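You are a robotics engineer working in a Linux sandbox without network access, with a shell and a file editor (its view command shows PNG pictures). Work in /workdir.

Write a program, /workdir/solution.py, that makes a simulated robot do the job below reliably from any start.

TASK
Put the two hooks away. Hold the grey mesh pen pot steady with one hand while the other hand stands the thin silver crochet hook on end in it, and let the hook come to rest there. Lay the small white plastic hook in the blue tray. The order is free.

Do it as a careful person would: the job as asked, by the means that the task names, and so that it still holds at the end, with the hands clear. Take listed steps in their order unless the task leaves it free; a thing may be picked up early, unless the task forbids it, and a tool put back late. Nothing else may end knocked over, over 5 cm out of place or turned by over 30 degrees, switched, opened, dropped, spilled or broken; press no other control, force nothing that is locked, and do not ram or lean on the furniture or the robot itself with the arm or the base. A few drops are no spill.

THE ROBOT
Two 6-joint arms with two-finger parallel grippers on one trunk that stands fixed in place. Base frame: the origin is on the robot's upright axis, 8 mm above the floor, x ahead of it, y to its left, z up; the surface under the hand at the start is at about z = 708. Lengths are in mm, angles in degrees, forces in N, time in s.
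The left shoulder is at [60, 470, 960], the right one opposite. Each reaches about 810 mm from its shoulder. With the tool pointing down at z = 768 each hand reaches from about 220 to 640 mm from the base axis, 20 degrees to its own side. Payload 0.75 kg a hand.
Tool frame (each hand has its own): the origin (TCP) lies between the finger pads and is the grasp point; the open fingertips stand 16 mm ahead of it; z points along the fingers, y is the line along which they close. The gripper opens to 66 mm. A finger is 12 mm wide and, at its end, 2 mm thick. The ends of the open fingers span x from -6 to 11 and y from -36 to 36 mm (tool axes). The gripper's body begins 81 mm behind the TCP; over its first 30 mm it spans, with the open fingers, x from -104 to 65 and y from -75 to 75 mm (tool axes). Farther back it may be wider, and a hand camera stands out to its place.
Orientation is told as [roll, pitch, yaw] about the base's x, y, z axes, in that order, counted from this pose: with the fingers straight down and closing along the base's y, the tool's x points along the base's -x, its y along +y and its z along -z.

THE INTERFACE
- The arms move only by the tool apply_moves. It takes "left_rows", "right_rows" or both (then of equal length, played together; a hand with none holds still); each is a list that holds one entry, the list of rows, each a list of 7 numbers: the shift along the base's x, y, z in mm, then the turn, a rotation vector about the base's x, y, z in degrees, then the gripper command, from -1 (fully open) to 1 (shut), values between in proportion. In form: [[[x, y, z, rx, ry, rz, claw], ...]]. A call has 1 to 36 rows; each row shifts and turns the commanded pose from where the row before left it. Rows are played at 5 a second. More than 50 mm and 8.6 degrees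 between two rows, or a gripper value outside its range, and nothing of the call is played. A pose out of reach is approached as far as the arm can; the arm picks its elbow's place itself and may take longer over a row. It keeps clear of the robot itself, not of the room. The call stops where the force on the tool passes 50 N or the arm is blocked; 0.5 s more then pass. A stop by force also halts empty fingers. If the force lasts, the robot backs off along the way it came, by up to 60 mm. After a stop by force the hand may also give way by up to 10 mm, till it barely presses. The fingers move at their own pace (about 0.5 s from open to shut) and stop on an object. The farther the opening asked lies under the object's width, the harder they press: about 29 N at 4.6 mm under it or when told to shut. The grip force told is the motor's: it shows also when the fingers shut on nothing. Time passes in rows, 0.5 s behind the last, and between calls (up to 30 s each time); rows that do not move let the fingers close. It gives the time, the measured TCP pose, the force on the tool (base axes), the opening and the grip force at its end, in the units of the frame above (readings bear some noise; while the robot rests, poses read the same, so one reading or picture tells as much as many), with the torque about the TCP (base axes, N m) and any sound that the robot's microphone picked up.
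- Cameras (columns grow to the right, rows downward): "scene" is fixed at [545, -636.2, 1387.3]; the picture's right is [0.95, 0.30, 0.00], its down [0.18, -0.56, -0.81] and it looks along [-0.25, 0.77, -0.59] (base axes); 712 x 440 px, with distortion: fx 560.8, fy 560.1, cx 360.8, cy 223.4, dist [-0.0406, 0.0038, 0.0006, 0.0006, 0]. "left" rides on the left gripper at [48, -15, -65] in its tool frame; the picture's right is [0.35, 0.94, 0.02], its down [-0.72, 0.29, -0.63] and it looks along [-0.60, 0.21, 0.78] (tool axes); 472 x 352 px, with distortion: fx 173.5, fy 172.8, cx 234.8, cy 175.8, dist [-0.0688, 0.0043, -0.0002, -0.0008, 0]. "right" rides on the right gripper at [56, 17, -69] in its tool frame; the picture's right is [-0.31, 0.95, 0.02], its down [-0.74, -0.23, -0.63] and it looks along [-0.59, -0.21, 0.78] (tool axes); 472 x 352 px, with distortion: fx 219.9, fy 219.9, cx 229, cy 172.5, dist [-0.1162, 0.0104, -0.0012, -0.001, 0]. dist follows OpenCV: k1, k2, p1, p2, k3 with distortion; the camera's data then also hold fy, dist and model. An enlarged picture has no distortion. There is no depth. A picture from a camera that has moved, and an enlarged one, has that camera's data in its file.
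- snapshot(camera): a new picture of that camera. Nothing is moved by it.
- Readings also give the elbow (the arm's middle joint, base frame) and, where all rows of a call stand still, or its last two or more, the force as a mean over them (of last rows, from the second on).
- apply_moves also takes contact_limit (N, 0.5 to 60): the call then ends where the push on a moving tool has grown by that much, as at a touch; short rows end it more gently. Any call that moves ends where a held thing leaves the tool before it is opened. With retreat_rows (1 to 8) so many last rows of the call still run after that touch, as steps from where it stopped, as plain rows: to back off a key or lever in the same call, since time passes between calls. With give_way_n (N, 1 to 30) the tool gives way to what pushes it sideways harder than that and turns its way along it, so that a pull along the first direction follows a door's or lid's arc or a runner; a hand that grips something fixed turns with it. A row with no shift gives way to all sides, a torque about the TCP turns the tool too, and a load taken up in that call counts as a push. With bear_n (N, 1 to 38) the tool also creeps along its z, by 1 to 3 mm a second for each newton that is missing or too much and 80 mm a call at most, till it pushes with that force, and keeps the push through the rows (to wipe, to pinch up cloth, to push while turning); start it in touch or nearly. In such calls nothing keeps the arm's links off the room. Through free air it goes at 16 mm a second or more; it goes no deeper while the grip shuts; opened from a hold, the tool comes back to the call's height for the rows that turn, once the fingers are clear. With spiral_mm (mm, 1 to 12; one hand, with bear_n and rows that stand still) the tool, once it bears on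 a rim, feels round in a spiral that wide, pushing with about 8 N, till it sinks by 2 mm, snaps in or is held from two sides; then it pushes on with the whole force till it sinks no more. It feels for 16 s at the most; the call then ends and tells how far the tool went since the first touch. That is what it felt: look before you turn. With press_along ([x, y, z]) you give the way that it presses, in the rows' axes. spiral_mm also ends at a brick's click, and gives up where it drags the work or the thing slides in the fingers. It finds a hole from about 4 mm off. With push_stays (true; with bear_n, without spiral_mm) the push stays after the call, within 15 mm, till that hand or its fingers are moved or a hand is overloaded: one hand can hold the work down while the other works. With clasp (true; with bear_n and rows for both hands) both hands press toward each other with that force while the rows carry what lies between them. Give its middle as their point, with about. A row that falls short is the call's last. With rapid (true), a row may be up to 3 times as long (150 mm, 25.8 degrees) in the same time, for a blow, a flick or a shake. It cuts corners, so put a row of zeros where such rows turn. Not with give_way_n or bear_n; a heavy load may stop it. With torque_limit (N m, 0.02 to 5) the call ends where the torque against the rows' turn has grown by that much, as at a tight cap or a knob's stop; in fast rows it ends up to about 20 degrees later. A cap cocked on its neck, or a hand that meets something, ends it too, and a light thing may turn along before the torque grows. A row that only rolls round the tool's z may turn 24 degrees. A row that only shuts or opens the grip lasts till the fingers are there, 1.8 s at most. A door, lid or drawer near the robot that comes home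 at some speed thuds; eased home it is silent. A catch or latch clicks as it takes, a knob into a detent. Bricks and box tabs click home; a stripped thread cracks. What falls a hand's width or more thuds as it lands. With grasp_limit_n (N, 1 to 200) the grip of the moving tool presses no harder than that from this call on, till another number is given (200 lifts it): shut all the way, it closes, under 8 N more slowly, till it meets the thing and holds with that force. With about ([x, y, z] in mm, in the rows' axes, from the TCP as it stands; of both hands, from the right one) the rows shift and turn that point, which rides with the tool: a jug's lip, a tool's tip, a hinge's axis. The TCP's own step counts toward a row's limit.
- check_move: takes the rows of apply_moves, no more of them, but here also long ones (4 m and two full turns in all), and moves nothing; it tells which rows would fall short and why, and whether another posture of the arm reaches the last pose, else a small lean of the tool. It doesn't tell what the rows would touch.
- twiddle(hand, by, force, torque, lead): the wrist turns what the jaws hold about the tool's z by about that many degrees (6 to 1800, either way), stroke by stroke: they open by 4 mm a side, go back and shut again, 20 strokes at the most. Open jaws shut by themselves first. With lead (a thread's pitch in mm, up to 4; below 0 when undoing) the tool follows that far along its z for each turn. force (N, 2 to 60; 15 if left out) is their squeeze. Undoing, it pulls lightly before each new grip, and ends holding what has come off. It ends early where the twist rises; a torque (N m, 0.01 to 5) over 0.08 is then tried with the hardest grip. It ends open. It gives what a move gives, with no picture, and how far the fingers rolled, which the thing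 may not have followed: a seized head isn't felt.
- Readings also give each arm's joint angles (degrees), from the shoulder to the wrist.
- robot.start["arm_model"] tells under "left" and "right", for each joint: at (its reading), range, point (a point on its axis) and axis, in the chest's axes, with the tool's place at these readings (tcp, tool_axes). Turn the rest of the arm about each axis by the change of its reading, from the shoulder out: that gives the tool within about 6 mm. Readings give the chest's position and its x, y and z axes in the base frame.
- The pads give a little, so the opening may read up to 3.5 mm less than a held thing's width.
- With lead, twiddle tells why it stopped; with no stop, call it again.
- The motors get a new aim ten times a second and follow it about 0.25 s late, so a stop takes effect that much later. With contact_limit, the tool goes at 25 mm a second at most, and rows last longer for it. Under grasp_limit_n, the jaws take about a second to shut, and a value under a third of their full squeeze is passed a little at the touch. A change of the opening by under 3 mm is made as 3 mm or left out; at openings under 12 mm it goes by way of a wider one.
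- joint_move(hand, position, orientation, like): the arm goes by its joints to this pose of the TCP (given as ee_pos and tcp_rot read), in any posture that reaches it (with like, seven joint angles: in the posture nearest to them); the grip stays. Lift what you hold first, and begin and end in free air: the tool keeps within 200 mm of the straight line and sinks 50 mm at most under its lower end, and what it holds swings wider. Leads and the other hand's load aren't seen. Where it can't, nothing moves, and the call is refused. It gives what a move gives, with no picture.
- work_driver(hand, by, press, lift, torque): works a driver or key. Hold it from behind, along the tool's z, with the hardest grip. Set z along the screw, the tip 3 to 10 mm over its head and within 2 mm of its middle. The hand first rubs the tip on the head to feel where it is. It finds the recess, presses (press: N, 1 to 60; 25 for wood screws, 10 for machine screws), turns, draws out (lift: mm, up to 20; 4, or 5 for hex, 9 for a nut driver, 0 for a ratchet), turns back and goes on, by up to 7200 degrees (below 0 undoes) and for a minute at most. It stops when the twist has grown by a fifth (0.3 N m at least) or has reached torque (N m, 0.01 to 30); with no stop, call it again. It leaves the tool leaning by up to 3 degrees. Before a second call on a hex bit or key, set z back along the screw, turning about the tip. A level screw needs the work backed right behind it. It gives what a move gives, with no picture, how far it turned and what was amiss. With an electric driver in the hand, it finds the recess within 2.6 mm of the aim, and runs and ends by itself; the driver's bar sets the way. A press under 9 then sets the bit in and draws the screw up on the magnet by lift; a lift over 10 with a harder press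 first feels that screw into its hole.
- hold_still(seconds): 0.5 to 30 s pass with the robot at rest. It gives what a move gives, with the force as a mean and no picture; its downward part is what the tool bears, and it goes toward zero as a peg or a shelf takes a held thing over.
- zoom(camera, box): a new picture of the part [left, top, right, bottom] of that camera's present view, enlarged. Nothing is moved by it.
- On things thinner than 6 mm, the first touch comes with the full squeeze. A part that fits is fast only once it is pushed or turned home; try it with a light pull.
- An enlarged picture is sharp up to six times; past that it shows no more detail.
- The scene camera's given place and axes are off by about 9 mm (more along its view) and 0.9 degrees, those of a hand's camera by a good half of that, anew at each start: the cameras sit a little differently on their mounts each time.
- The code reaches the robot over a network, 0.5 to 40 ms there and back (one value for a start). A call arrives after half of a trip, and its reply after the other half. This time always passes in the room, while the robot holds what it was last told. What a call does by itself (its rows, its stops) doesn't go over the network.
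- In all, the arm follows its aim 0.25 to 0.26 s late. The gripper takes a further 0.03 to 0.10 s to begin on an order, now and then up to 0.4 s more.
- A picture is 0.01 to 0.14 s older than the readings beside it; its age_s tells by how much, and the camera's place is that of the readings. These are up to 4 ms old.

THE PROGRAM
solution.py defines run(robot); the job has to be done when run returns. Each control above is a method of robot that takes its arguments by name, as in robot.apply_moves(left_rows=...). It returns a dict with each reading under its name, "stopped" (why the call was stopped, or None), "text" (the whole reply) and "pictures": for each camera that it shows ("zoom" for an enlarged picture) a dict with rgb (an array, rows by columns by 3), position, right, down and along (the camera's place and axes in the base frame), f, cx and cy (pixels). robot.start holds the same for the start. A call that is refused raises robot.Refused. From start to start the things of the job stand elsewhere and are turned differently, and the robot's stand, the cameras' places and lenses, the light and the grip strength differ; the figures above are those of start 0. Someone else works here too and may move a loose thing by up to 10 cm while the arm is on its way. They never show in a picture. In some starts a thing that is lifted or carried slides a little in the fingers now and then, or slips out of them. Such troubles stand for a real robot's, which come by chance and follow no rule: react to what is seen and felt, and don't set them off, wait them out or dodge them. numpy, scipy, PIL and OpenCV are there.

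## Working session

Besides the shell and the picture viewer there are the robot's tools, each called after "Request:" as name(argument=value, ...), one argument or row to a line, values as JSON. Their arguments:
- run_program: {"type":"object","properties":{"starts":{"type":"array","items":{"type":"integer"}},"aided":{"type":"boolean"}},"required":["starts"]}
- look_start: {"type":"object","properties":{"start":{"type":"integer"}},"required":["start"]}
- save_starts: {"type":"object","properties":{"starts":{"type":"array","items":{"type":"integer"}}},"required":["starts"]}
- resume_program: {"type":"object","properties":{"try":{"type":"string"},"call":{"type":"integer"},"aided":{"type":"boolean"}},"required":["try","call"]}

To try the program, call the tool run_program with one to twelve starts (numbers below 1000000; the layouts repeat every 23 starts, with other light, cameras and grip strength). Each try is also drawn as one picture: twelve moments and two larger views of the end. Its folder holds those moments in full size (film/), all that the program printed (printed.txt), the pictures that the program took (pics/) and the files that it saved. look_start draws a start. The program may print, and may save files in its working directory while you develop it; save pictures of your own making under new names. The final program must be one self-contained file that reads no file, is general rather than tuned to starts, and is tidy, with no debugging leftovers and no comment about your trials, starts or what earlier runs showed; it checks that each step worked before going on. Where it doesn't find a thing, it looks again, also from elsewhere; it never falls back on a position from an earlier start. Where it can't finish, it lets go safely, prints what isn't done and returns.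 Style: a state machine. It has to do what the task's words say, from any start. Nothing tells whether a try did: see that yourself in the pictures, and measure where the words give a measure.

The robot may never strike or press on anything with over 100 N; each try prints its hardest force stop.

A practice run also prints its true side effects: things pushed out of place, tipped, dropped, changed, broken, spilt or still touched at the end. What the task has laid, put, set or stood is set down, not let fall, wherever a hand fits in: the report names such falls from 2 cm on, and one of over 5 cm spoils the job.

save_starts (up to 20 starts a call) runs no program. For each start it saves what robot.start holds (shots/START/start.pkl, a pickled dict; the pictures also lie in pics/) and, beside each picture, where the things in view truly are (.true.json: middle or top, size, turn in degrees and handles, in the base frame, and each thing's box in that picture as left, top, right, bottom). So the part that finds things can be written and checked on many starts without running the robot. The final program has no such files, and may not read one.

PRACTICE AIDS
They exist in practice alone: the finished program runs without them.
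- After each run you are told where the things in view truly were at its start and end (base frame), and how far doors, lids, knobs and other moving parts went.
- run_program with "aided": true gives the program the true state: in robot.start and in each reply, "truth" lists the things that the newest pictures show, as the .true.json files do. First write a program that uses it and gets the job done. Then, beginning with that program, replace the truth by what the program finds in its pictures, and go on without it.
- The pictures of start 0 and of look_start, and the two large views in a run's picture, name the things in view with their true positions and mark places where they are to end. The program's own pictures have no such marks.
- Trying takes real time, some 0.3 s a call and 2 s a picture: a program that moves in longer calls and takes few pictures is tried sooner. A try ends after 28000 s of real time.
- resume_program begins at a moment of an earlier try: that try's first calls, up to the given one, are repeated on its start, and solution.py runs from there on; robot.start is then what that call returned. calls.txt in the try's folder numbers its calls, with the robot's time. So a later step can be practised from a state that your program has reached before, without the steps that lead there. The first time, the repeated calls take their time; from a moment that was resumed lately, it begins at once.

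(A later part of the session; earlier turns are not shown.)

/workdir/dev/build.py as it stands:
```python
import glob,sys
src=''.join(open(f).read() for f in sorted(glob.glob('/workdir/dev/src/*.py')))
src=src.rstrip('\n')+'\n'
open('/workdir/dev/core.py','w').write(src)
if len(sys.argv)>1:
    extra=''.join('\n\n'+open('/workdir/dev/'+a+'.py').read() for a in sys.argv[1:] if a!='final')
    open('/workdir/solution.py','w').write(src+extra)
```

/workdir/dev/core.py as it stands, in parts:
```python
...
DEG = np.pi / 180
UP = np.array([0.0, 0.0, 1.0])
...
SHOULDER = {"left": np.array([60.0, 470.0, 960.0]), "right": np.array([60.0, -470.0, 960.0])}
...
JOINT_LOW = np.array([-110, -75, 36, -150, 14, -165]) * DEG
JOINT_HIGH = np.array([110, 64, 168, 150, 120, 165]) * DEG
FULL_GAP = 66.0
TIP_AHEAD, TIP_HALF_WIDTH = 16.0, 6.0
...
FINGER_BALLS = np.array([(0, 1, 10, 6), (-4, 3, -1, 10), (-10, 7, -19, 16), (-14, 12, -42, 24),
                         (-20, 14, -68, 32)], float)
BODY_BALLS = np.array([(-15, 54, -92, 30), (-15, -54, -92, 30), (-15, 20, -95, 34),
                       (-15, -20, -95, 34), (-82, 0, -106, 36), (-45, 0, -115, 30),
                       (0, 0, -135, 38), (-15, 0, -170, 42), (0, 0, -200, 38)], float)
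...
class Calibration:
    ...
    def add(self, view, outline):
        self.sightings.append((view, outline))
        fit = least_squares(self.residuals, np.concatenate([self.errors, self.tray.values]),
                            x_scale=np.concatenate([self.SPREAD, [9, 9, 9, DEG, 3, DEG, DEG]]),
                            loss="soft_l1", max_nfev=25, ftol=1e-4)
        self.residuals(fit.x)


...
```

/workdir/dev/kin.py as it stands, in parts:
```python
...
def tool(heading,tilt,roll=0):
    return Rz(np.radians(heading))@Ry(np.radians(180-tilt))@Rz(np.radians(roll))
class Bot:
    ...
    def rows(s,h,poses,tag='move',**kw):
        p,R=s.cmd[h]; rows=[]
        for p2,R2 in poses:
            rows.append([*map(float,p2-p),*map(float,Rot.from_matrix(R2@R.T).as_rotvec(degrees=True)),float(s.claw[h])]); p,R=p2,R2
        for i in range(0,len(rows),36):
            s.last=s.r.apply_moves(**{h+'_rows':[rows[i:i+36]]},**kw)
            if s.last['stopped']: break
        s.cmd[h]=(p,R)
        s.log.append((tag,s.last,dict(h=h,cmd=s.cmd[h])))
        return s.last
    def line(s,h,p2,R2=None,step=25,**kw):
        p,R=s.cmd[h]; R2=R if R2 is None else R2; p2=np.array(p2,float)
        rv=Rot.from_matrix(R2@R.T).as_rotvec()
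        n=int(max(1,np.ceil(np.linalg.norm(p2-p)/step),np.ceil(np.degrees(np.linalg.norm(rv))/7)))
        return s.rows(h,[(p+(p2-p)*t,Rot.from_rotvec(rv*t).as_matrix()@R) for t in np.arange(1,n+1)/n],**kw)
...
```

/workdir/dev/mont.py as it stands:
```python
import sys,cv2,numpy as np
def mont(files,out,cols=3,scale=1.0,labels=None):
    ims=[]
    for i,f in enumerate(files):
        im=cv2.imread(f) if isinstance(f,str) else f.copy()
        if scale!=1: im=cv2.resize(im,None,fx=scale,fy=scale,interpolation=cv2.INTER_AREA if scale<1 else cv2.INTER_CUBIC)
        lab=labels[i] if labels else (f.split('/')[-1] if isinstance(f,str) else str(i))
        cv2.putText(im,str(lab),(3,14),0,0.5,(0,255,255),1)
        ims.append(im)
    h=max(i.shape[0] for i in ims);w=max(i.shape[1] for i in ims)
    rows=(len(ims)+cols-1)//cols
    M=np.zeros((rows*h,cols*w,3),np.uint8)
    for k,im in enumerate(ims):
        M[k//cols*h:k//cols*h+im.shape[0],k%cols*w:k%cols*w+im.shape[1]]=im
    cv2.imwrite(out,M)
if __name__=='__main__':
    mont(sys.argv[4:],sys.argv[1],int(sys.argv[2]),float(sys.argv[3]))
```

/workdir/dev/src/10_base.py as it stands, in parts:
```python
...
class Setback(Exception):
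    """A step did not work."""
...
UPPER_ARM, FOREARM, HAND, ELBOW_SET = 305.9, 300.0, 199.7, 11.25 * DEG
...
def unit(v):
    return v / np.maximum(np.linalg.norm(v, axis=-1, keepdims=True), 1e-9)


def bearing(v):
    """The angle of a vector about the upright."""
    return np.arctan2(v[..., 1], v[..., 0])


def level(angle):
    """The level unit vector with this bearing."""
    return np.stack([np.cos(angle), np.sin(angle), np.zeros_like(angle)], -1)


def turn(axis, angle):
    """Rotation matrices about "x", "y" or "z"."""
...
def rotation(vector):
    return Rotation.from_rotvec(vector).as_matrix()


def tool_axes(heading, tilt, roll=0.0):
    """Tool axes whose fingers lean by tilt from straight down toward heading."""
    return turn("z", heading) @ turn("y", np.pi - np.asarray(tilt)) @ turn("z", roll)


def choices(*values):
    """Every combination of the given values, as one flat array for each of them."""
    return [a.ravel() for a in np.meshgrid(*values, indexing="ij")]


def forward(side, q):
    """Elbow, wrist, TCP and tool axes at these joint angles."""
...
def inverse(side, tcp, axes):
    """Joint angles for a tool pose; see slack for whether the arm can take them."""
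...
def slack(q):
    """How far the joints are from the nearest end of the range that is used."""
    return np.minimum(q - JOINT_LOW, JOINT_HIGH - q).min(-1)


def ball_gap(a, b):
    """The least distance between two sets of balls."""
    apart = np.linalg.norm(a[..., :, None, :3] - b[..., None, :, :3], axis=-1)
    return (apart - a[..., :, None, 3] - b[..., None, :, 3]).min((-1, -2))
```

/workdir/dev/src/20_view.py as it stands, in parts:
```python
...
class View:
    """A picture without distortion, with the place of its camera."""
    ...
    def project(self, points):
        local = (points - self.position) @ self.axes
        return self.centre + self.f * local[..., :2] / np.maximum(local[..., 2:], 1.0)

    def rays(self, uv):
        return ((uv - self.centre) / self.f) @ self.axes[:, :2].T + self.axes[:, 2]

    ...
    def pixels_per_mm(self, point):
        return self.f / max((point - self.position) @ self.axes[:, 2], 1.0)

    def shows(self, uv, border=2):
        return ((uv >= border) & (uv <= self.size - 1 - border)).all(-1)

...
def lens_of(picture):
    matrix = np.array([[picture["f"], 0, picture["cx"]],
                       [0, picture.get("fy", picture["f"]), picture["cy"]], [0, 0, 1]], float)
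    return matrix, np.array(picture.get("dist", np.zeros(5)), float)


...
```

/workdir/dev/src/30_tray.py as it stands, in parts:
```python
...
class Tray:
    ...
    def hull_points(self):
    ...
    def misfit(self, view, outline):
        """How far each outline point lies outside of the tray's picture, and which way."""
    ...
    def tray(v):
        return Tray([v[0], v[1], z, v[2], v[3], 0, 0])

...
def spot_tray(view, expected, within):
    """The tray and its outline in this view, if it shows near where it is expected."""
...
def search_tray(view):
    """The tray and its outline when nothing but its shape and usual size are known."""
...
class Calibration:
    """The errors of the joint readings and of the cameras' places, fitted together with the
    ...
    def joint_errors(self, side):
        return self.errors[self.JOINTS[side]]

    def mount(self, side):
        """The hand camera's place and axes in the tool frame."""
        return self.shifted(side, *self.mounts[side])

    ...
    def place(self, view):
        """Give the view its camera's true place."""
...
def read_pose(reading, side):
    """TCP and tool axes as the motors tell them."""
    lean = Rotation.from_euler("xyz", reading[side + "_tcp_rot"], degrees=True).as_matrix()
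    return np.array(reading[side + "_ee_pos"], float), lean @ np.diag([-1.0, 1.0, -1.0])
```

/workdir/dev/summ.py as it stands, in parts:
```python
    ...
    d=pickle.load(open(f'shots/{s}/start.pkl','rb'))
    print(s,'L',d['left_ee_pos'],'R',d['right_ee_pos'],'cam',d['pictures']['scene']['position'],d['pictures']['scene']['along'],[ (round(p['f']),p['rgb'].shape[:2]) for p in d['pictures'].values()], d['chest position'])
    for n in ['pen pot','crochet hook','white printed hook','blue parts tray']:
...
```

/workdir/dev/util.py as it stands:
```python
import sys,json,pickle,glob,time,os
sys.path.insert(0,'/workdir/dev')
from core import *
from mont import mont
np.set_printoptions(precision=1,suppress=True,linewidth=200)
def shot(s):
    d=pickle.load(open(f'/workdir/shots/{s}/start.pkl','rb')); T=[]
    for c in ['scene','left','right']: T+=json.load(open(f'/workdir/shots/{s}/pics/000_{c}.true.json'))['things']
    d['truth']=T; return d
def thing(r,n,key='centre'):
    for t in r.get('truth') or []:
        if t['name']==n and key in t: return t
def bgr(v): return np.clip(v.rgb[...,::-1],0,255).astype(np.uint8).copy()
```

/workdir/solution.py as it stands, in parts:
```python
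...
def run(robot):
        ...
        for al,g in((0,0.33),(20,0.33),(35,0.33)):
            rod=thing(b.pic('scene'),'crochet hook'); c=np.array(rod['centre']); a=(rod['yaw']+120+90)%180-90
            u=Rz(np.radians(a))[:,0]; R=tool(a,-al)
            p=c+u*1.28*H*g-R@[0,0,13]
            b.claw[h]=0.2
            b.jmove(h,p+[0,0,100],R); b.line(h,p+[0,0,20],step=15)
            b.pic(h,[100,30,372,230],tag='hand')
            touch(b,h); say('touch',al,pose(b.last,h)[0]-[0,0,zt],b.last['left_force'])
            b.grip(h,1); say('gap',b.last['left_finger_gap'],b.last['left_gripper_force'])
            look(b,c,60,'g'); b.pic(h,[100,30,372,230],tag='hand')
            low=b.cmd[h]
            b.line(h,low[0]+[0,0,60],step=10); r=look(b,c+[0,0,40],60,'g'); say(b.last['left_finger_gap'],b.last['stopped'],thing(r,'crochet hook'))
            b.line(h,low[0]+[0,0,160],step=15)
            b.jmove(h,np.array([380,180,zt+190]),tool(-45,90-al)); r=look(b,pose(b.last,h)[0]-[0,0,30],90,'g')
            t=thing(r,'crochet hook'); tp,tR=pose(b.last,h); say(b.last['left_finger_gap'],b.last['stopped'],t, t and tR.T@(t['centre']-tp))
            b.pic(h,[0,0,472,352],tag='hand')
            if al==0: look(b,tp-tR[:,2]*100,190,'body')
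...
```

```bash
cd /workdir; cat > dev/src/50_room.py <<'E'
# --------------------------------------------------------------------------------------
# What the arms have to keep clear of
# --------------------------------------------------------------------------------------

def box_plan(centre, yaw, half):
    """The signed distance to a rectangle on the floor plan."""
    axes = turn("z", yaw)[:2, :2]

    def distance(xy):
        over = np.abs((xy - centre[:2]) @ axes) - half
        return np.linalg.norm(np.maximum(over, 0), axis=-1) + np.minimum(over.max(-1), 0)
    return distance


def disc_plan(centre, radius):
    return lambda xy: np.linalg.norm(xy - centre[:2], axis=-1) - radius


def wall_of(plan, thickness):
    return lambda xy: np.abs(plan(xy) + thickness / 2) - thickness / 2


class Room:
    """Upright solids, each given by its floor plan and the height of its top."""

    def __init__(self):
        self.solids = {"deck": (box_plan(np.array([-30.0, 0.0]), 0, [205, 600]), 835.0),
                       "mast": (disc_plan(np.array([-190.0, 0.0]), 50), 2000.0)}

    def clearance(self, balls, skip=()):
        """The least distance from a set of balls to the solids."""
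        least = np.full(balls.shape[:-1], 200.0)
        for name, (plan, top) in self.solids.items():
            if name not in skip:
                beside, above = plan(balls[..., :2]), balls[..., 2] - top
                outside = np.hypot(np.maximum(beside, 0), np.maximum(above, 0))
                least = np.minimum(least, outside + np.minimum(np.maximum(beside, above), 0))
        return (least - balls[..., 3]).min(-1)


E
cat > dev/src/60_arm.py <<'E'
# --------------------------------------------------------------------------------------
# Moving an arm
# --------------------------------------------------------------------------------------

class Link:
    """The robot and its newest readings."""

    def __init__(self, robot):
        self.robot = robot
        self.reading = robot.start

    def call(self, name, **arguments):
        try:
            reply = getattr(self.robot, name)(**arguments)
        except self.robot.Refused as refusal:
            raise Setback(f"{name} was refused: {refusal}") from None
        if "left_ee_pos" in reply:
            self.reading = reply
        return reply


class Arm:
    """One arm. Its poses are true ones: the calibration corrects the readings."""
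    FRICTION = np.array([0.25, 0.65, 0.35, 0.2, 0.1, 0.1]) * DEG  # how far joints trail their aim
    MARGIN = 30.0

    def __init__(self, side, link, calibration, room):
        self.side, self.link, self.calibration, self.room = side, link, calibration, room
        self.other = None
        self.claw = -1.0
        self.trailing = np.zeros(6)
        self.load = np.zeros((0, 4))  # balls round the held thing, tool frame

    @property
    def q(self):
        return (inverse(self.side, *read_pose(self.link.reading, self.side))
                + self.calibration.joint_errors(self.side))

    @property
    def pose(self):
        return forward(self.side, self.q)[2:]

    @property
    def gap(self):
        return float(self.link.reading[self.side + "_finger_gap"])

    @property
    def push(self):
        """The upward force on the tool."""
        return float(self.link.reading[self.side + "_force"][2])

    def joints(self, tcp, axes):
        return inverse(self.side, tcp, axes)

    def balls(self, q, gap=None, load=None):
        """Balls round the hand, its load and the arm; the two fingertips come first."""
        finger = FINGER_BALLS + [0, (self.gap if gap is None else gap) / 2, 0, 0]
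        local = np.vstack([np.stack([finger, finger * [1, -1, 1, 1]], 1).reshape(-1, 4),
                           BODY_BALLS, [*self.calibration.mount(self.side)[0], 20],
                           self.load if load is None else load])
        elbow, wrist, tcp, axes = forward(self.side, q)
        hand = tcp[..., None, :] + local[:, :3] @ np.swapaxes(axes, -1, -2)
        share = np.linspace(1 / 6, 1, 6)[:, None]
        centres = np.concatenate([
            hand, wrist[..., None, :] + share * (elbow - wrist)[..., None, :],
            elbow[..., None, :] + share * (SHOULDER[self.side] - elbow)[..., None, :]], -2)
        radii = np.concatenate([local[:, 3], np.full(12, 42.0)])[:, None]
        return np.concatenate([centres, np.broadcast_to(radii, centres.shape[:-1] + (1,))], -1)

    def clearance(self, q, gap=None, load=None, skip=()):
        balls = self.balls(q, gap, load)
        return np.minimum(self.room.clearance(balls, skip),
                          ball_gap(balls, self.other.balls(self.other.q)))

    def send(self, rows, **options):
        for first in range(0, len(rows), 36):
            part = [[*map(float, row), self.claw] for row in rows[first:first + 36]]
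            reply = self.link.call("apply_moves", **{self.side + "_rows": [part]}, **options)
            if reply["stopped"]:
                raise Setback(f"the {self.side} arm {reply['stopped']}")

    def grip(self, gap, force=200):
        self.claw = float(np.clip(1 - 2 * gap / FULL_GAP, -1, 1))
        self.send(np.zeros((2, 6)), grasp_limit_n=force)

    def play(self, path, step):
        """Follow a dense joint path from here, in rows of at most step mm that ease in and out.
        Joints that turn round are given the extra way that their friction takes up."""
        shares = np.concatenate([[0], np.cumsum(self.strides(path, step))])
        count = int(np.ceil(shares[-1]))
        pace = np.ones(max(count, 1)) if count < 3 else np.r_[0.3, 0.7, np.ones(count - 2), 0.7, 0.3]
        marks = np.concatenate([[0], np.cumsum(pace)]) * shares[-1] / pace.sum()
        path = np.column_stack([np.interp(marks, shares, joint) for joint in path.T])
        aims = [path[0] + self.FRICTION * self.trailing]
        for before, q in zip(path, path[1:]):
            self.trailing = np.clip(self.trailing + (q - before) / (0.25 * DEG), -1, 1)
            aims.append(q + self.FRICTION * self.trailing)
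        self.send(self.steps(np.array(aims) - self.calibration.joint_errors(self.side)))

    def steps(self, path):
        """Shifts and turns (degrees) from each pose of a joint path to the next."""
        tcp, axes = forward(self.side, path)[2:]
        turns = Rotation.from_matrix(axes[1:] @ np.swapaxes(axes[:-1], -1, -2))
        return np.hstack([np.diff(tcp, axis=0), turns.as_rotvec(degrees=True)])

    def strides(self, path, step):
        """The length of each piece of a joint path, counted in rows."""
        steps = self.steps(path)
        return np.maximum.reduce([np.linalg.norm(steps[:, :3], axis=1) / step,
                                  np.linalg.norm(steps[:, 3:], axis=1) / min(6.0, step / 2),
                                  np.abs(np.diff(path, axis=0)).max(1) / (8 * DEG)]) + 1e-9

    def glide(self, tcp, axes, step=12.0):
        """Move the tool along a straight line."""
        here, lean = self.pose
        share = np.linspace(0, 1, 25)[:, None]
        swing = Rotation.from_matrix(axes @ lean.T).as_rotvec()
        path = self.joints(here + share * (tcp - here), rotation(share * swing) @ lean)
        if slack(path).min() < min(slack(path[0]), 0) - 8 * DEG:
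            raise Setback(f"a straight move is out of the {self.side} arm's reach")
        self.play(np.unwrap(path, axis=0), step)

    def settle(self, tcp, axes, step=12.0, within=1.5):
        """Glide there and take out what the soft joints leave over."""
        for _ in range(4):
            self.glide(tcp, axes, step)
            if np.linalg.norm(self.pose[0] - tcp) < within:
                break

    def travel(self, goal, skip=()):
        """Go to these joint angles by the shortest way that is found to be clear."""
        if np.abs(goal - self.q).max() < 1.5 * DEG:
            return
        best, best_lack = None, np.inf
        for stops in self.routes(self.q, goal):
            path = np.concatenate([np.linspace(a, b, 24) for a, b in zip(stops, stops[1:])])
            free = self.clearance(path, skip=skip)
            gone = np.concatenate([[0], np.cumsum(np.linalg.norm(self.steps(path)[:, :3], axis=1))])
            wanted = np.minimum(self.MARGIN, np.minimum(free[0] + 0.1 * gone,
                                                        free[-1] + 0.1 * (gone[-1] - gone)) - 3)
            if (wanted - free).max() < best_lack:
                best, best_lack = path, (wanted - free).max()
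            if best_lack <= 0:
                break
        if best_lack > 20:
            raise Setback(f"no clear way was found for the {self.side} arm")
        self.play(best, 22.0 if len(self.load) else 30.0)

    def routes(self, start, goal):
        """Lists of joint angles to pass: straight, over the top, and by a place aside."""
        yield [start, goal]
        for out, back in sorted(itertools.product((0, 50, 110, 180), repeat=2), key=sum)[1:]:
            yield [start, self.raised(start, out), self.raised(goal, back), goal]
        random = np.random.default_rng(0)
        for spread in np.linspace(10, 45, 80) * DEG:
            aside = np.clip((start + goal) / 2 + random.normal(0, spread, 6), JOINT_LOW, JOINT_HIGH)
            aside[0] = np.clip(aside[0], *(np.sort([start[0], goal[0]]) + [-0.3, 0.3]))
            yield [start, self.raised(start, 50), aside, self.raised(goal, 50), goal]

    def raised(self, q, by):
        """The same pose higher up, drawn toward the shoulder as far as reach requires."""
        tcp, axes = forward(self.side, q)[2:]
        higher = self.joints(tcp + UP * by - level(q[0]) * np.arange(0, 200, 20)[:, None], axes)
        return np.clip(higher[np.argmax(higher[:, 2] > JOINT_LOW[2])], JOINT_LOW, JOINT_HIGH)


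E
cat > dev/src/70_eyes.py <<'E'
# --------------------------------------------------------------------------------------
# Taking pictures
# --------------------------------------------------------------------------------------

def cube(centre, half):
    return centre + np.column_stack(choices((-1, 1), (-1, 1), (-1, 1))) * half


class Eyes:
    def __init__(self, link, calibration, arms):
        self.link, self.calibration, self.arms = link, calibration, arms
        self.lenses = link.robot.start["pictures"]
        self.first = {camera: View(camera, picture) for camera, picture in self.lenses.items()}

    def camera_pose(self, camera):
        if camera == "scene":
            view = self.calibration.place(self.first[camera])
            return view.position, view.axes
        offset, lean = self.calibration.mount(camera)
        tcp, axes = self.arms[camera].pose
        return tcp + axes @ offset, axes @ lean

    def whole(self, camera):
        reply = self.link.call("snapshot", camera=camera)
        return self.calibration.place(View(camera, reply["pictures"][camera]))

    def zoom(self, camera, points, margin=0.0):
        """An enlarged picture that takes in these points, with an angle to spare round them."""
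        position, axes = self.camera_pose(camera)
        local = (points - position) @ axes
        flat = np.clip(local[:, :2] / np.maximum(local[:, 2:], 10), -1.7, 1.7)
        uv = cv2.projectPoints(np.column_stack([flat, np.ones(len(flat))]), np.zeros(3),
                               np.zeros(3), *lens_of(self.lenses[camera]))[0][:, 0]
        size, spare = self.first[camera].size, margin * self.first[camera].f
        low = np.clip(uv.min(0) - spare, 0, size - 40)
        high = np.clip(uv.max(0) + spare, low + 40, size)
        half = size * np.clip(((high - low) / size).max(), 1 / 6, 1) / 2
        middle = np.clip((low + high) / 2, half, size - half)
        box = [int(round(v)) for v in (*(middle - half), *(middle + half))]
        reply = self.link.call("zoom", camera=camera, box=box)
        return self.calibration.place(View(camera, reply["pictures"]["zoom"]))

    def panorama(self, points):
        """The scene camera's picture, made sharp round these points from enlarged tiles."""
        view = self.whole("scene")
        tile = view.size
        times = float(np.clip(1.6 / view.pixels_per_mm(points.mean(0)), 2, 5))
        view.size = np.round(tile * times).astype(int)
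        view.f, view.centre = view.f * times, view.centre * times
        coarse = cv2.warpAffine(view.rgb, np.eye(2, 3) * times, tuple(view.size))
        total, weights = coarse * 1e-3, np.full(coarse.shape[:2] + (1,), 1e-3, np.float32)
        uv = view.project(points)
        for middle in tile_middles(uv[view.shows(uv)], tile - 50):
            corners = middle + (tile / 2 - 5) * np.column_stack(choices((-1, 1), (-1, 1)))
            part = self.zoom("scene", view.position + view.rays(corners) * 1000)
            scale = view.f / part.f
            warp = np.column_stack([np.eye(2) * scale, view.centre - scale * part.centre])
            fade = np.pad(np.ones(part.size[::-1] - 44, np.float32), 20, "linear_ramp")
            rgb = cv2.warpAffine(part.rgb, warp, tuple(view.size))
            weight = cv2.warpAffine(np.pad(fade, 2), warp, tuple(view.size))[..., None]
            inside = weight[::5, ::5, 0] > 0.5
            gain = np.median((coarse[::5, ::5][inside] + 1) / (rgb[::5, ::5][inside] + 1), 0)
            total += rgb * gain * weight
            weights += weight
        share = np.minimum(weights, 1)
        view.rgb = total / weights * share + coarse * (1 - share)
        return view

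    def sight_lines(self, points):
        """Points on the lines from the scene camera to these points, as balls."""
        lens = self.camera_pose("scene")[0]
        along = points[:, None] + unit(lens - points)[:, None] * np.arange(0, 800, 25)[:, None]
        return np.pad(along.reshape(-1, 3), ((0, 0), (0, 1)))


def tile_middles(uv, tile):
    """Middles of tiles, in strips, that cover these pixel places."""
    def spread(values, width):
        count = max(int(np.ceil(np.ptp(values) / width)), 1)
        return (values.min() + values.max()) / 2 + (np.arange(count) - (count - 1) / 2) * width

    middles = []
    for v in spread(uv[:, 1], tile[1]) if len(uv) else ():
        strip = uv[np.abs(uv[:, 1] - v) <= tile[1] / 2, 0]
        middles += [np.array([u, v]) for u in spread(strip, tile[0])] if len(strip) else []
    return middles


def viewing_pose(arm, target, axes, distance):
    """Joint angles at which the hand camera has the target just clear of the fingertips."""
    lens = arm.calibration.mount(arm.side)[0]
    spot = lens + unit(np.array([24.0, 0.0, TIP_AHEAD]) - lens) * np.asarray(distance)[..., None]
    return arm.joints(target - (axes @ spot[..., None])[..., 0], axes)


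def calibration_pose(arm, target, used):
    """A safe posture with the target in view that differs most from those used already."""
    swing, tilt, roll, distance = choices(np.arange(-45, 46, 15), np.arange(-15, 61, 15),
                                          np.arange(-120, 121, 30), (340, 400, 470, 560))
    heading = bearing(target - SHOULDER[arm.side]) + swing * DEG
    q = viewing_pose(arm, target, tool_axes(heading, tilt * DEG, roll * DEG), distance)
    usable = (slack(q) > 5 * DEG) & (np.abs(q[:, 3]) < 90 * DEG) & (q[:, 4] > 30 * DEG)
    q, distance = q[usable], distance[usable]
    weights = np.array([0, 1, 1, 1.2, 1, 0.6])
    novelty = np.linalg.norm((q[:, None] - np.array(used)) * weights, axis=-1).min(1)
    merit = np.where(arm.clearance(q) > 12, novelty - distance / 400, -np.inf)
    if not np.isfinite(merit).any():
        raise Setback(f"the {arm.side} hand has no safe place to look at the tray from")
    return q[merit.argmax()]


def parking_pose(arm, sight_lines, height):
    """A drawn-in posture that keeps out of the scene camera's sight lines."""
    inward = -np.sign(SHOULDER[arm.side][1])
    swing, reach, rise = choices(np.arange(-10, 101, 10), (190, 240, 300), (0, 60))
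    heading = inward * swing * DEG
    tcp = SHOULDER[arm.side] * [1, 1, 0] + level(heading) * reach[:, None] + np.outer(height + rise, UP)
    q = arm.joints(tcp, tool_axes(heading, 0.0))
    merit = np.array([min(ball_gap(balls, sight_lines), 50) for balls in arm.balls(q)])
    merit -= 6 * np.abs(q[:, 0] - inward * 45 * DEG) + rise / 30
    return q[np.argmax(merit - 1e3 * (slack(q) < 0) - 20 * np.maximum(25 - arm.clearance(q), 0))]


E
cat > dev/devlog.py <<'E'
# ---- development wrapper (not part of the final program)
import pickle as _pickle, time as _time, builtins as _b
_run=run
class _Spy:
    def __init__(s,robot): s._r=robot; s.start=robot.start; s.Refused=robot.Refused; s.log=[('start',{},_strip(robot.start))]
    def __getattr__(s,n):
        def f(**k):
            try: r=getattr(s._r,n)(**k)
            except Exception as e:
                s.log.append((n,k,{'refused':str(e)})); raise
            s.log.append((n,k,_strip(r))); return r
        return f
def _strip(r): return dict(r,pictures={c:{k:v for k,v in p.items() if k!='rgb'} for c,p in r.get('pictures',{}).items()})
NOTES=[]
def note(tag,**k): NOTES.append((len(SPY.log)-1,tag,k))
def say(*a): _b.print(f'[{len(SPY.log)-1}]',*a,file=_OUT,flush=True)
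def run(robot):
    global SPY,_OUT
    np.set_printoptions(precision=1,suppress=True,linewidth=200)
    SPY=_Spy(robot); _OUT=open('out.txt','w'); t0=_time.time()
    try: _run(SPY)
    finally:
        say('real',round(_time.time()-t0),'cpu',round(_time.process_time()))
        _pickle.dump((SPY.log,NOTES),open('log.pkl','wb'))
E
cat > dev/collect.py <<'E'
def run(robot):
    link=Link(robot); cal=Calibration(robot.start); room=Room()
    arms={s:Arm(s,link,cal,room) for s in SHOULDER}; L,R=arms['left'],arms['right']; L.other=R; R.other=L
    eyes=Eyes(link,cal,arms)
    def thing(n,key='centre'):
        return [t for t in robot.start['truth'] if t['name']==n and key in t][0]
    T=np.array(thing('blue parts tray','top')['top'])-[0,0,3]
    v=eyes.first['scene']; cal.tray,o=search_tray(v)
    z=eyes.zoom('scene',cal.tray.hull_points(),1.5*DEG); t,o2=spot_tray(z,cal.tray,50); cal.add(z,o2); note('cal')
    for s in arms:
        v=cal.place(eyes.first[s]); t,o=search_tray(v)
        if t is not None and np.linalg.norm(t.place-cal.tray.place)<180: cal.add(v,o)
    def area():
        x,y=choices(np.arange(190,720,40),cal.tray.place[1]+np.arange(-480,481,40))
        P=np.column_stack([x,y,x*0+cal.tray.place[2]]); return P[(np.linalg.norm(P-cal.tray.place,axis=1)<490)&((np.linalg.norm((P-SHOULDER['left'])[:,:2],axis=1)<800))]
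    def ceil(): room.solids['unseen']=(lambda xy:230-xy[...,0],cal.tray.place[2]+245+(50 if len(cal.sightings)<2 else 0))
    ceil()
    def park(a): a.travel(parking_pose(a,eyes.sight_lines(area()[::3]),max(cal.tray.place[2]+200,960)))
    for a in (R,L): park(a)
    for a,n in((R,4),(L,5)):
        used=[inverse(a.side,*read_pose(robot.start,a.side))]
        for k in range(n):
            q=calibration_pose(a,cal.tray.place,used); used.append(q); a.travel(q); a.send(np.zeros((1,6)))
            v=eyes.zoom(a.side,cal.tray.hull_points(),(9 if k<2 else 5)*DEG); t,o=spot_tray(v,cal.tray,90); note('cal')
            if t is not None: pre=t.place-cal.tray.place; cal.add(v,o); ceil()
            say(a.side,q/DEG,(a.q-q)/DEG,None if t is None else (len(o),pre),cal.tray.place-T,round(cal.tray.length,1))
        park(a)
    say('errors',cal.errors/np.where(cal.SPREAD<1,DEG,1)); say([round(float(np.sqrt(np.mean(cal.tray.misfit(cal.place(v),o)[0]**2))),1) for v,o in cal.sightings])
    note('calib',errors=cal.errors,tray=cal.tray.values)
    v=eyes.panorama(area()); cv2.imwrite('pano.png',np.clip(v.rgb[...,::-1]*0.85,0,255).astype(np.uint8))
    note('pano',f=v.f,cx=v.centre[0],cy=v.centre[1],position=v.position,right=v.axes[:,0],down=v.axes[:,1],along=v.axes[:,2])
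    zt=cal.tray.place[2]
    for n,r in(('pen pot',70),('crochet hook',70),('white printed hook',40)):
        eyes.zoom('scene',cube(np.array(thing(n)['centre']),np.array([r,r,r if n=='pen pot' else 20]))); note('scene '+n)
    for n,a,dist in(('white printed hook',L,230),('crochet hook',L,260),('pen pot',R,300)):
        c=np.array(thing(n)['centre']); hd=bearing(c-SHOULDER[a.side])
        tilt,roll=choices(np.arange(0,50,10),np.array([0,30,-30,60,-60]))
        q=viewing_pose(a,c,tool_axes(hd,tilt*DEG,roll*DEG),np.full(len(tilt),dist))
        room.solids['unseen']=(lambda xy:230-xy[...,0],zt+110)
        for t in robot.start['truth']:
            if t['name']=='plate cleaner bottle': room.solids['bottle']=(disc_plan(np.array(t['centre']),60),zt+245)
        ok=(slack(q)>0)&(a.clearance(q)>15)
        if not ok.any(): continue
        a.travel(q[ok.argmax()]); a.send(np.zeros((1,6)))
        eyes.zoom(a.side,cube(c,np.array([75,75,60 if n=='pen pot' else 15])*(0.6 if 'white' in n else 1))); note('hand '+n)
        eyes.whole(a.side); note('wide '+n)
        if n=='crochet hook': park(a)
E
python3 dev/build.py collect devlog
```

```text
(no output)
```

Request:
run_program(
  starts=[6],
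  aided=true,
)

```text
start 6: the program ran to its end; ended at 116 s after 60 calls; force stops 0; side effects: none; picture: runs/007_start6/film.png
truly, at the start (base frame, mm): pen pot middle [426.0, -48.0, 873.0], turned -71.0 degrees; crochet hook middle [330.0, 404.0, 824.0], turned -88.0 degrees; white printed hook middle [312.0, 327.0, 838.0], turned 65.0 degrees; blue parts tray top [332.0, 168.0, 825.0], turned 33.0 degrees; plate cleaner bottle middle [488.0, 495.0, 942.0], turned -127.0 degrees; dryer heat dial middle [550.0, -470.0, 878.0], turned to 0.0 degrees (shut 0.0, open 90.0); light strip switch middle [617.0, -599.0, 882.0], turned to 12.0 degrees (shut -12.0, open 12.0); heat key middle [615.0, -626.0, 879.0], slid to -0.0 (shut 0.0, open 2.0); home key middle [615.0, -653.0, 879.0], slid to -0.0 (shut 0.0, open 2.0); stop key middle [616.0, -680.0, 879.0], slid to -0.0 (shut 0.0, open 2.0); model dial middle [641.0, -616.0, 889.0], turned to 0.0 degrees (shut 0.0, open 90.0); kitchen scale middle [580.0, 307.0, 831.0], turned -68.0 degrees; print key middle [616.0, -707.0, 879.0], slid to -0.0 (shut 0.0, open 2.0); kitchen scale tare button middle [518.0, 217.0, 842.0], slid to -0.0 (shut 0.0, open 2.0); printer power switch middle [644.0, -701.0, 882.0], turned to 12.0 degrees (shut -12.0, open 12.0); lid middle [643.0, 494.0, 863.0], turned -129.0 degrees
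truly, at the end (base frame, mm): pen pot middle [426.0, -48.0, 873.0], turned -71.0 degrees; crochet hook middle [330.0, 404.0, 824.0], turned -88.0 degrees; pot top [426.0, -48.0, 826.0], turned -71.0 degrees; white printed hook middle [312.0, 327.0, 838.0], turned 65.0 degrees; blue parts tray top [332.0, 168.0, 825.0], turned 33.0 degrees; press heater switch middle [544.0, -77.0, 858.0], turned to -12.0 degrees (shut -12.0, open 12.0); press handle middle [617.0, -162.0, 974.0], slid to -0.0 (shut 0.0, open 48.0); brass insert middle [477.0, -296.0, 846.0], slid to 0.0 (shut 0.0, open 6.0); blue mounting block middle [477.0, -296.0, 832.0], turned -22.0 degrees; press cord middle [577.0, 22.0, 843.0]; insert press middle [606.0, -141.0, 937.0], turned 0.0 degrees; blue parts tray middle [332.0, 168.0, 837.0], turned 123.0 degrees; press plug middle [568.0, 132.0, 867.0], turned 0.0 degrees; dryer start key middle [550.0, -331.0, 867.0], slid to -0.0 (shut 0.0, open 2.0); dryer plug middle [664.0, 132.0, 867.0], turned 0.0 degrees
truly, parts that move: dryer heat dial turns from 0 (shut) to 90 (open) degrees: 0 at the start, 0 to 0 on the way, 0 at the end; light strip switch turns from -12 (shut) to 12 (open) degrees: 12 at the start, 12 to 12 on the way, 12 at the end; heat key slides from 0 (shut) to 2 (open) mm: -0 at the start, -0 to -0 on the way, -0 at the end; home key slides from 0 (shut) to 2 (open) mm: -0 at the start, -0 to -0 on the way, -0 at the end; stop key slides from 0 (shut) to 2 (open) mm: -0 at the start, -0 to -0 on the way, -0 at the end; model dial turns from 0 (shut) to 90 (open) degrees: 0 at the start, 0 to 0 on the way, 0 at the end; print key slides from 0 (shut) to 2 (open) mm: -0 at the start, -0 to -0 on the way, -0 at the end; kitchen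 scale tare button slides from 0 (shut) to 2 (open) mm: -0 at the start, -0 to -0 on the way, -0 at the end
```

```bash
cd /workdir; d=$(ls -d runs/* | tail -1); cat $d/out.txt; python3 dev/mont.py tmp/m.png 1 0.5 $d/pano.png
```

```text
[6] right [ 96.6  -2.7 128.9 -85.   39.4 141.7] [ 0.1  0.6 -0.1  0.4  1.  -0.2] None [ -1.8 -66.4  62.1] 127.0
[10] right [  89.5   -6.   117.6  -68.4   36.6 -153.7] [ 0.2  0.5 -0.6 -1.4  4.3  1.1] (90, array([-45.9,  24.2,   0. ])) [  5.3 -35.2  40.8] 129.4
[14] right [ 92.8  37.9  45.6 -42.9  82.5 132.9] [ 0.2  0.9 -0.5  2.3 -2.2 -0.7] (90, array([-7.5,  8.6,  0. ])) [-0.3 -1.2  8.8] 136.0
[18] right [ 92.5  11.  116.1 -81.7  46.2  -5.7] [-0.6 -0.5 -1.8  5.6  0.9 -5.3] (90, array([-5.2,  4.5,  0. ])) [-3.1  0.8  5. ] 136.6
[22] left [ 44.8 -67.1 156.  -43.7 103.5 102.1] [ 0.   0.5 -0.3  3.1 -0.2  1.7] (90, array([ 60.3, -58.5,   0. ])) [ 1.5 -1.1  7.2] 136.3
[26] left [-104.1  -39.1  151.9   66.7   63.2  137.9] [ 143.2  -28.   -26.5 -100.5   38.7  -31.4] (87, array([-4.7,  6.4,  0. ])) [-0.1  0.1  6. ] 136.1
[30] left [ -96.7  -27.   136.6   48.5   57.8 -146. ] [-0.3  1.6 -1.1 -2.   0.5  3.9] (90, array([4.1, 6.4, 0. ])) [-0.2  2.   1.9] 137.6
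[34] left [-24.1  -7.2  91.   -9.4  84.5 158.7] [-0.6  2.  -2.1  0.7  2.1 -1.5] (90, array([1. , 4.9, 0. ])) [-0.9  3.2  2.7] 137.6
[37] left [-50.  -65.3 147.  -11.1  54.5 -44.4] [ 5.4  0.4 -1.8 -5.3  4.3  6.6] (90, array([-5.7,  7.2,  0. ])) [0.9 2.  3. ] 137.7
[38] errors [-2.5 -6.2 -9.   0.1 -0.7  0.8 -0.3 -2.  -7.8 -0.1  0.1  0.1  1.7 -2.3 -1.3  0.1  0.1  0.1 -1.2  0.2  0.1  3.8 -1.1  1.5 -0.3 -0.4  0.2  0.6 -0.   0.6]
[38] [0.5, 0.4, 0.6, 0.5, 0.7, 0.5, 0.9, 3.1, 3.7]
[60] real 101 cpu 7
```

View /workdir/tmp/m.png

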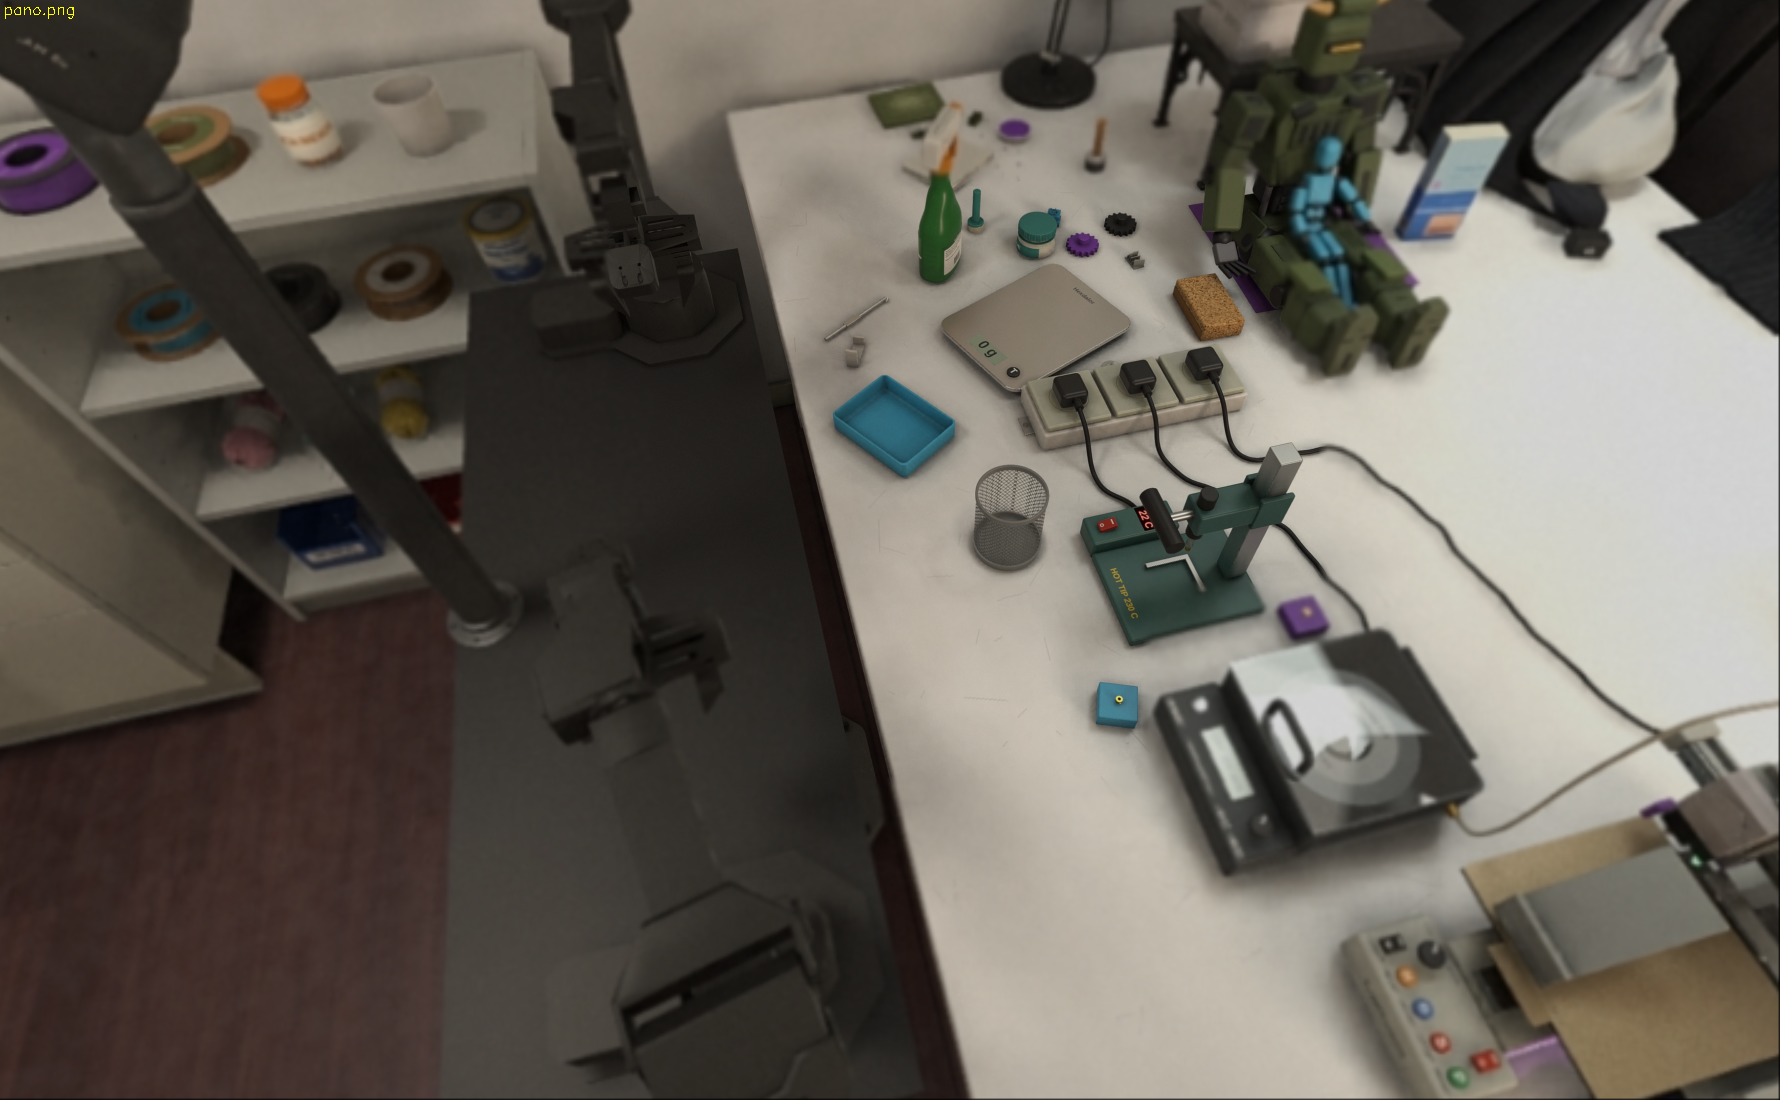

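```bash
cd /workdir; cat >> dev/util.py <<'E'
def load(d):
    return pickle.load(open(d+'/log.pkl','rb'))
def view_of(d,log,i,cal=None):
    n,k,r=log[i]; c=list(r['pictures'])[0]
    v=View(k['camera'],dict(r['pictures'][c],rgb=cv2.imread(f'{d}/pics/{i:03d}_{c}.png')[...,::-1]))
    return cal.place(v) if cal else v
def start_of(d,log):
    r=log[0][2]
    return dict(r,pictures={c:dict(p,rgb=cv2.imread(f'{d}/pics/000_{c}.png')[...,::-1]) for c,p in r['pictures'].items()})
E
cat > dev/odd.py <<'E'
from util import *
import re
for d in sys.argv[1:]:
    log,notes=load(d)
    for i,(n,k,r) in enumerate(log):
        if n in('apply_moves','check_move','hold_still'):
            x=[l for l in r.get('text',r.get('refused','')).split('\n') if not re.match(r'(time|left_|right_|chest|(left|right) joints allow)',l)]
            if x: print(d[5:],i,n,' | '.join(x)[:330])
E
python3 dev/odd.py runs/007_start6
```

```text
007_start6 23 apply_moves left hand out of reach, approached as far as the arm can: row 9 (row 9: the arm can't take that pose from this posture; short by 10.0 mm and 3.0 degrees)
007_start6 24 apply_moves left hand out of reach, approached as far as the arm can: row 1 (row 1: the arm can't take that pose from this posture; short by 29.0 mm and 5.0 degrees)
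```

```bash
cd /workdir; cat > dev/lag.py <<'E'
from util import *
log,notes=load(sys.argv[1])
for h in sys.argv[2:]:
    p,R=read_pose(log[0][2],h)
    for i,(n,k,r) in enumerate(log):
        if n=='apply_moves' and h+'_rows' in k:
            Q=[inverse(h,p,R)]
            for row in k[h+'_rows'][0]: p=p+row[:3]; R=rotation(np.array(row[3:6])*DEG)@R; Q.append(inverse(h,p,R))
            pm,Rm=read_pose(r,h); q=inverse(h,pm,Rm)
            print(i,len(Q)-1,r['time'],(q/DEG).round(),np.sign((Q[-1]-Q[-2]).round(5)).astype(int),(Q[-1]-q)/DEG,p-pm,Rotation.from_matrix(R@Rm.T).as_rotvec()/DEG)
E
python3 dev/lag.py runs/007_start6 right
```

```text
2 25 5.8 [100. -32. 114.  -0.  98.   1.] [ 0 -1  1  0 -1  0] [-0.2 -0.4  1.   0.4 -0.8 -0.5] [-0.3 -1.1 -3.9] [0.1 0.4 0.3]
4 23 14.6 [ 97.  -2. 129. -85.  40. 141.] [-1  1  1 -1 -1  1] [-0.6  0.6  0.7 -2.  -1.7  1.7] [-0.1  1.1 -7. ] [-0.2  0.4  1.1]
5 1 15.3 [ 97.  -2. 129. -85.  40. 141.] [0 0 0 0 0 0] [-0.6  0.5  0.7 -2.  -1.7  1.6] [-0.   1.  -6.9] [-0.2  0.4  1.1]
7 36 23.1 [ 91.  -4. 119. -69.  39. -90.] [-1 -1 -1 -1 -1 -1] [ 0.6 -1.   0.2 -3.7  0.6  3.8] [-0.5  1.1 13.7] [ 3.  -1.1 -0.3]
8 11 25.8 [  90.   -5.  117.  -69.   38. -153.] [-1 -1 -1  1 -1 -1] [ 0.1 -1.5  0.5 -3.4 -1.2  3.3] [-1.7  1.1 13.9] [ 3.2 -0.6  0.8]
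9 1 26.5 [  90.   -5.  117.  -69.   38. -153.] [0 0 0 0 0 0] [ 0.2 -1.5  0.5 -3.4 -1.1  3.3] [-1.7  1.1 13.9] [ 3.2 -0.6  0.7]
11 36 34.7 [ 92.  11.  63. -47.  80.   8.] [-1  1 -1  1  1  1] [ 0.2  0.2 -0.8  0.5  0.6  0.5] [-2.4  0.1  1. ] [ 0.5  0.8 -0.5]
12 28 40.8 [ 93.  39.  46. -41.  80. 132.] [ 0  1  1 -1 -1  1] [ 0.1 -1.3  2.8 -0.  -2.7  1.2] [-2.4  1.4 -1.6] [1.3 0.2 1. ]
13 1 41.5 [ 93.  39.  45. -41.  80. 132.] [0 0 0 0 0 0] [ 0.1 -1.5  3.1 -0.  -2.9  1.2] [-2.4  1.4 -1.1] [1.4 0.2 1.1]
15 36 49.6 [ 92.   4. 100. -60.  56. -29.] [ 1 -1  1 -1 -1 -1] [ 0.5 -1.3  0.2 -1.   0.6  0.6] [-1.5 -3.5 11.5] [ 1.3 -0.8 -0.1]
16 6 51.3 [ 92.  11. 114. -76.  47. -12.] [ 1  1  1 -1 -1  1] [ 0.7  1.   0.2 -1.1  1.1  1.8] [-2.3 -0.3 -5.9] [-0.2 -0.7 -0.5]
17 1 52.0 [ 92.  11. 114. -76.  47. -12.] [0 0 0 0 0 0] [ 0.7  0.9  0.2 -1.   1.1  1.7] [-2.6 -0.5 -5.2] [-0.2 -0.7 -0.5]
19 20 57.1 [102. -32. 124.  -1.  88.   2.] [ 1 -1  1 -1 -1  1] [-0.1 -0.1  1.   0.6 -1.1  0.1] [-1.6 -0.3 -4.8] [ 0.1  0.6 -0.2]
57 16 114.8 [52. 18. 64. -1. 89.  3.] [-1  1 -1  1  1  1] [ 0.1  0.3 -0.6  0.5  0.2  0.2] [-1.1  2.9  0.8] [0.4 0.3 0. ]
58 1 115.5 [52. 18. 64. -1. 89.  3.] [0 0 0 0 0 0] [ 0.1  0.3 -0.6  0.5  0.2  0.2] [-1.2  2.9  0.8] [0.4 0.3 0. ]
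```

```bash
cd /workdir; cat > dev/ed.py <<'E'
def rep(f,*pairs):
    f='/workdir/dev/'+f; s=open(f).read()
    for a,b in zip(pairs[::2],pairs[1::2]):
        assert s.count(a)==1,(s.count(a),a)
        s=s.replace(a,b)
    open(f,'w').write(s)
E
cd dev; python3 - <<'E'
from ed import rep
rep('src/10_base.py','''    """How far the joints are from the nearest end of the range that is used."""
    return np.minimum(q - JOINT_LOW, JOINT_HIGH - q).min(-1)
''','''    """How far the joints are from the ends of their range and the wrist from the waist's axis."""
    out = UPPER_ARM * np.sin(q[..., 1] + ELBOW_SET) + FOREARM * np.sin(q[..., 1] + q[..., 2])
    return np.minimum(np.minimum(q - JOINT_LOW, JOINT_HIGH - q).min(-1), (out - 110) / FOREARM)


def steps_between(tcp, axes):
    """Shifts and turns (degrees) from each of these poses to the next."""
    turns = Rotation.from_matrix(axes[1:] @ np.swapaxes(axes[:-1], -1, -2))
    return np.hstack([np.diff(tcp, axis=0), turns.as_rotvec(degrees=True)])
''')
rep('src/60_arm.py','''        self.trailing = np.zeros(6)
''','''        self.aim = read_pose(link.reading, side)  # the commanded pose
        self.trailing = np.zeros(6)  # the way that each joint last turned
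''','''            if reply["stopped"]:
                raise''','''            for row in np.array(part):
                self.aim = self.aim[0] + row[:3], rotation(row[3:6] * DEG) @ self.aim[1]
            read = read_pose(reply, self.side)
            lag = steps_between(*map(np.stack, zip(read, self.aim))).reshape(2, 3)
            if (reply["stopped"] or "out of reach" in reply["text"]
                    or (np.linalg.norm(lag, axis=1) > [30, 6]).any()):
                self.aim = read
            if reply["stopped"]:
                raise''','''    def play(self, path, step):
        """Follow a dense joint path from here, in rows of at most step mm that ease in and out.
        Joints that turn round are given the extra way that their friction takes up."""''',
'''    def play(self, path, step, keep_lag):
        """Follow a dense joint path from here, in rows of at most step mm that ease in and out.
        Joints that turn round are given the extra way that their friction takes up. Over a
        short way the arm keeps its present lag behind the commanded pose."""''',
'''        self.send(self.steps(np.array(aims) - self.calibration.joint_errors(self.side)))

    def steps(self, path):
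        """Shifts and turns (degrees) from each pose of a joint path to the next."""
        tcp, axes = forward(self.side, path)[2:]
        turns = Rotation.from_matrix(axes[1:] @ np.swapaxes(axes[:-1], -1, -2))
        return np.hstack([np.diff(tcp, axis=0), turns.as_rotvec(degrees=True)])
''','''        tcp, axes = forward(self.side, aims - self.calibration.joint_errors(self.side))[2:]
        if not keep_lag:
            tcp[0], axes[0] = self.aim
        self.send(steps_between(tcp, axes))
''','steps = self.steps(path)','steps = steps_between(*forward(self.side, path)[2:])',
'self.play(np.unwrap(path, axis=0), step)','self.play(np.unwrap(path, axis=0), step, keep_lag=True)',
'''            gone = np.concatenate([[0], np.cumsum(np.linalg.norm(self.steps(path)[:, :3], axis=1))])
''','''            tcp = forward(self.side, path)[2]
            gone = np.cumsum(np.linalg.norm(np.diff(tcp, axis=0, prepend=tcp[:1]), axis=1))
            if slack(path).min() < min(slack(path[0]), slack(goal), 0) - DEG:
                continue
''','22.0 if len(self.load) else 30.0)','22.0 if len(self.load) else 30.0, keep_lag=False)')
rep('src/70_eyes.py','''    usable = (slack(q) > 5 * DEG) & (np.abs(q[:, 3]) < 90 * DEG) & (q[:, 4] > 30 * DEG)
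''','''    usable = ((slack(q) > 10 * DEG) & (np.abs(q[:, 0]) < 90 * DEG) & (q[:, 1] > -50 * DEG)
              & (np.abs(q[:, 3]) < 70 * DEG) & (q[:, 4] > 35 * DEG))
''','np.arange(-120, 121, 30)','np.arange(-90, 91, 30)','np.arange(-10, 101, 10)','np.arange(-10, 91, 10)')
E
cd ..; python3 dev/build.py collect devlog
```

```text
(no output)
```

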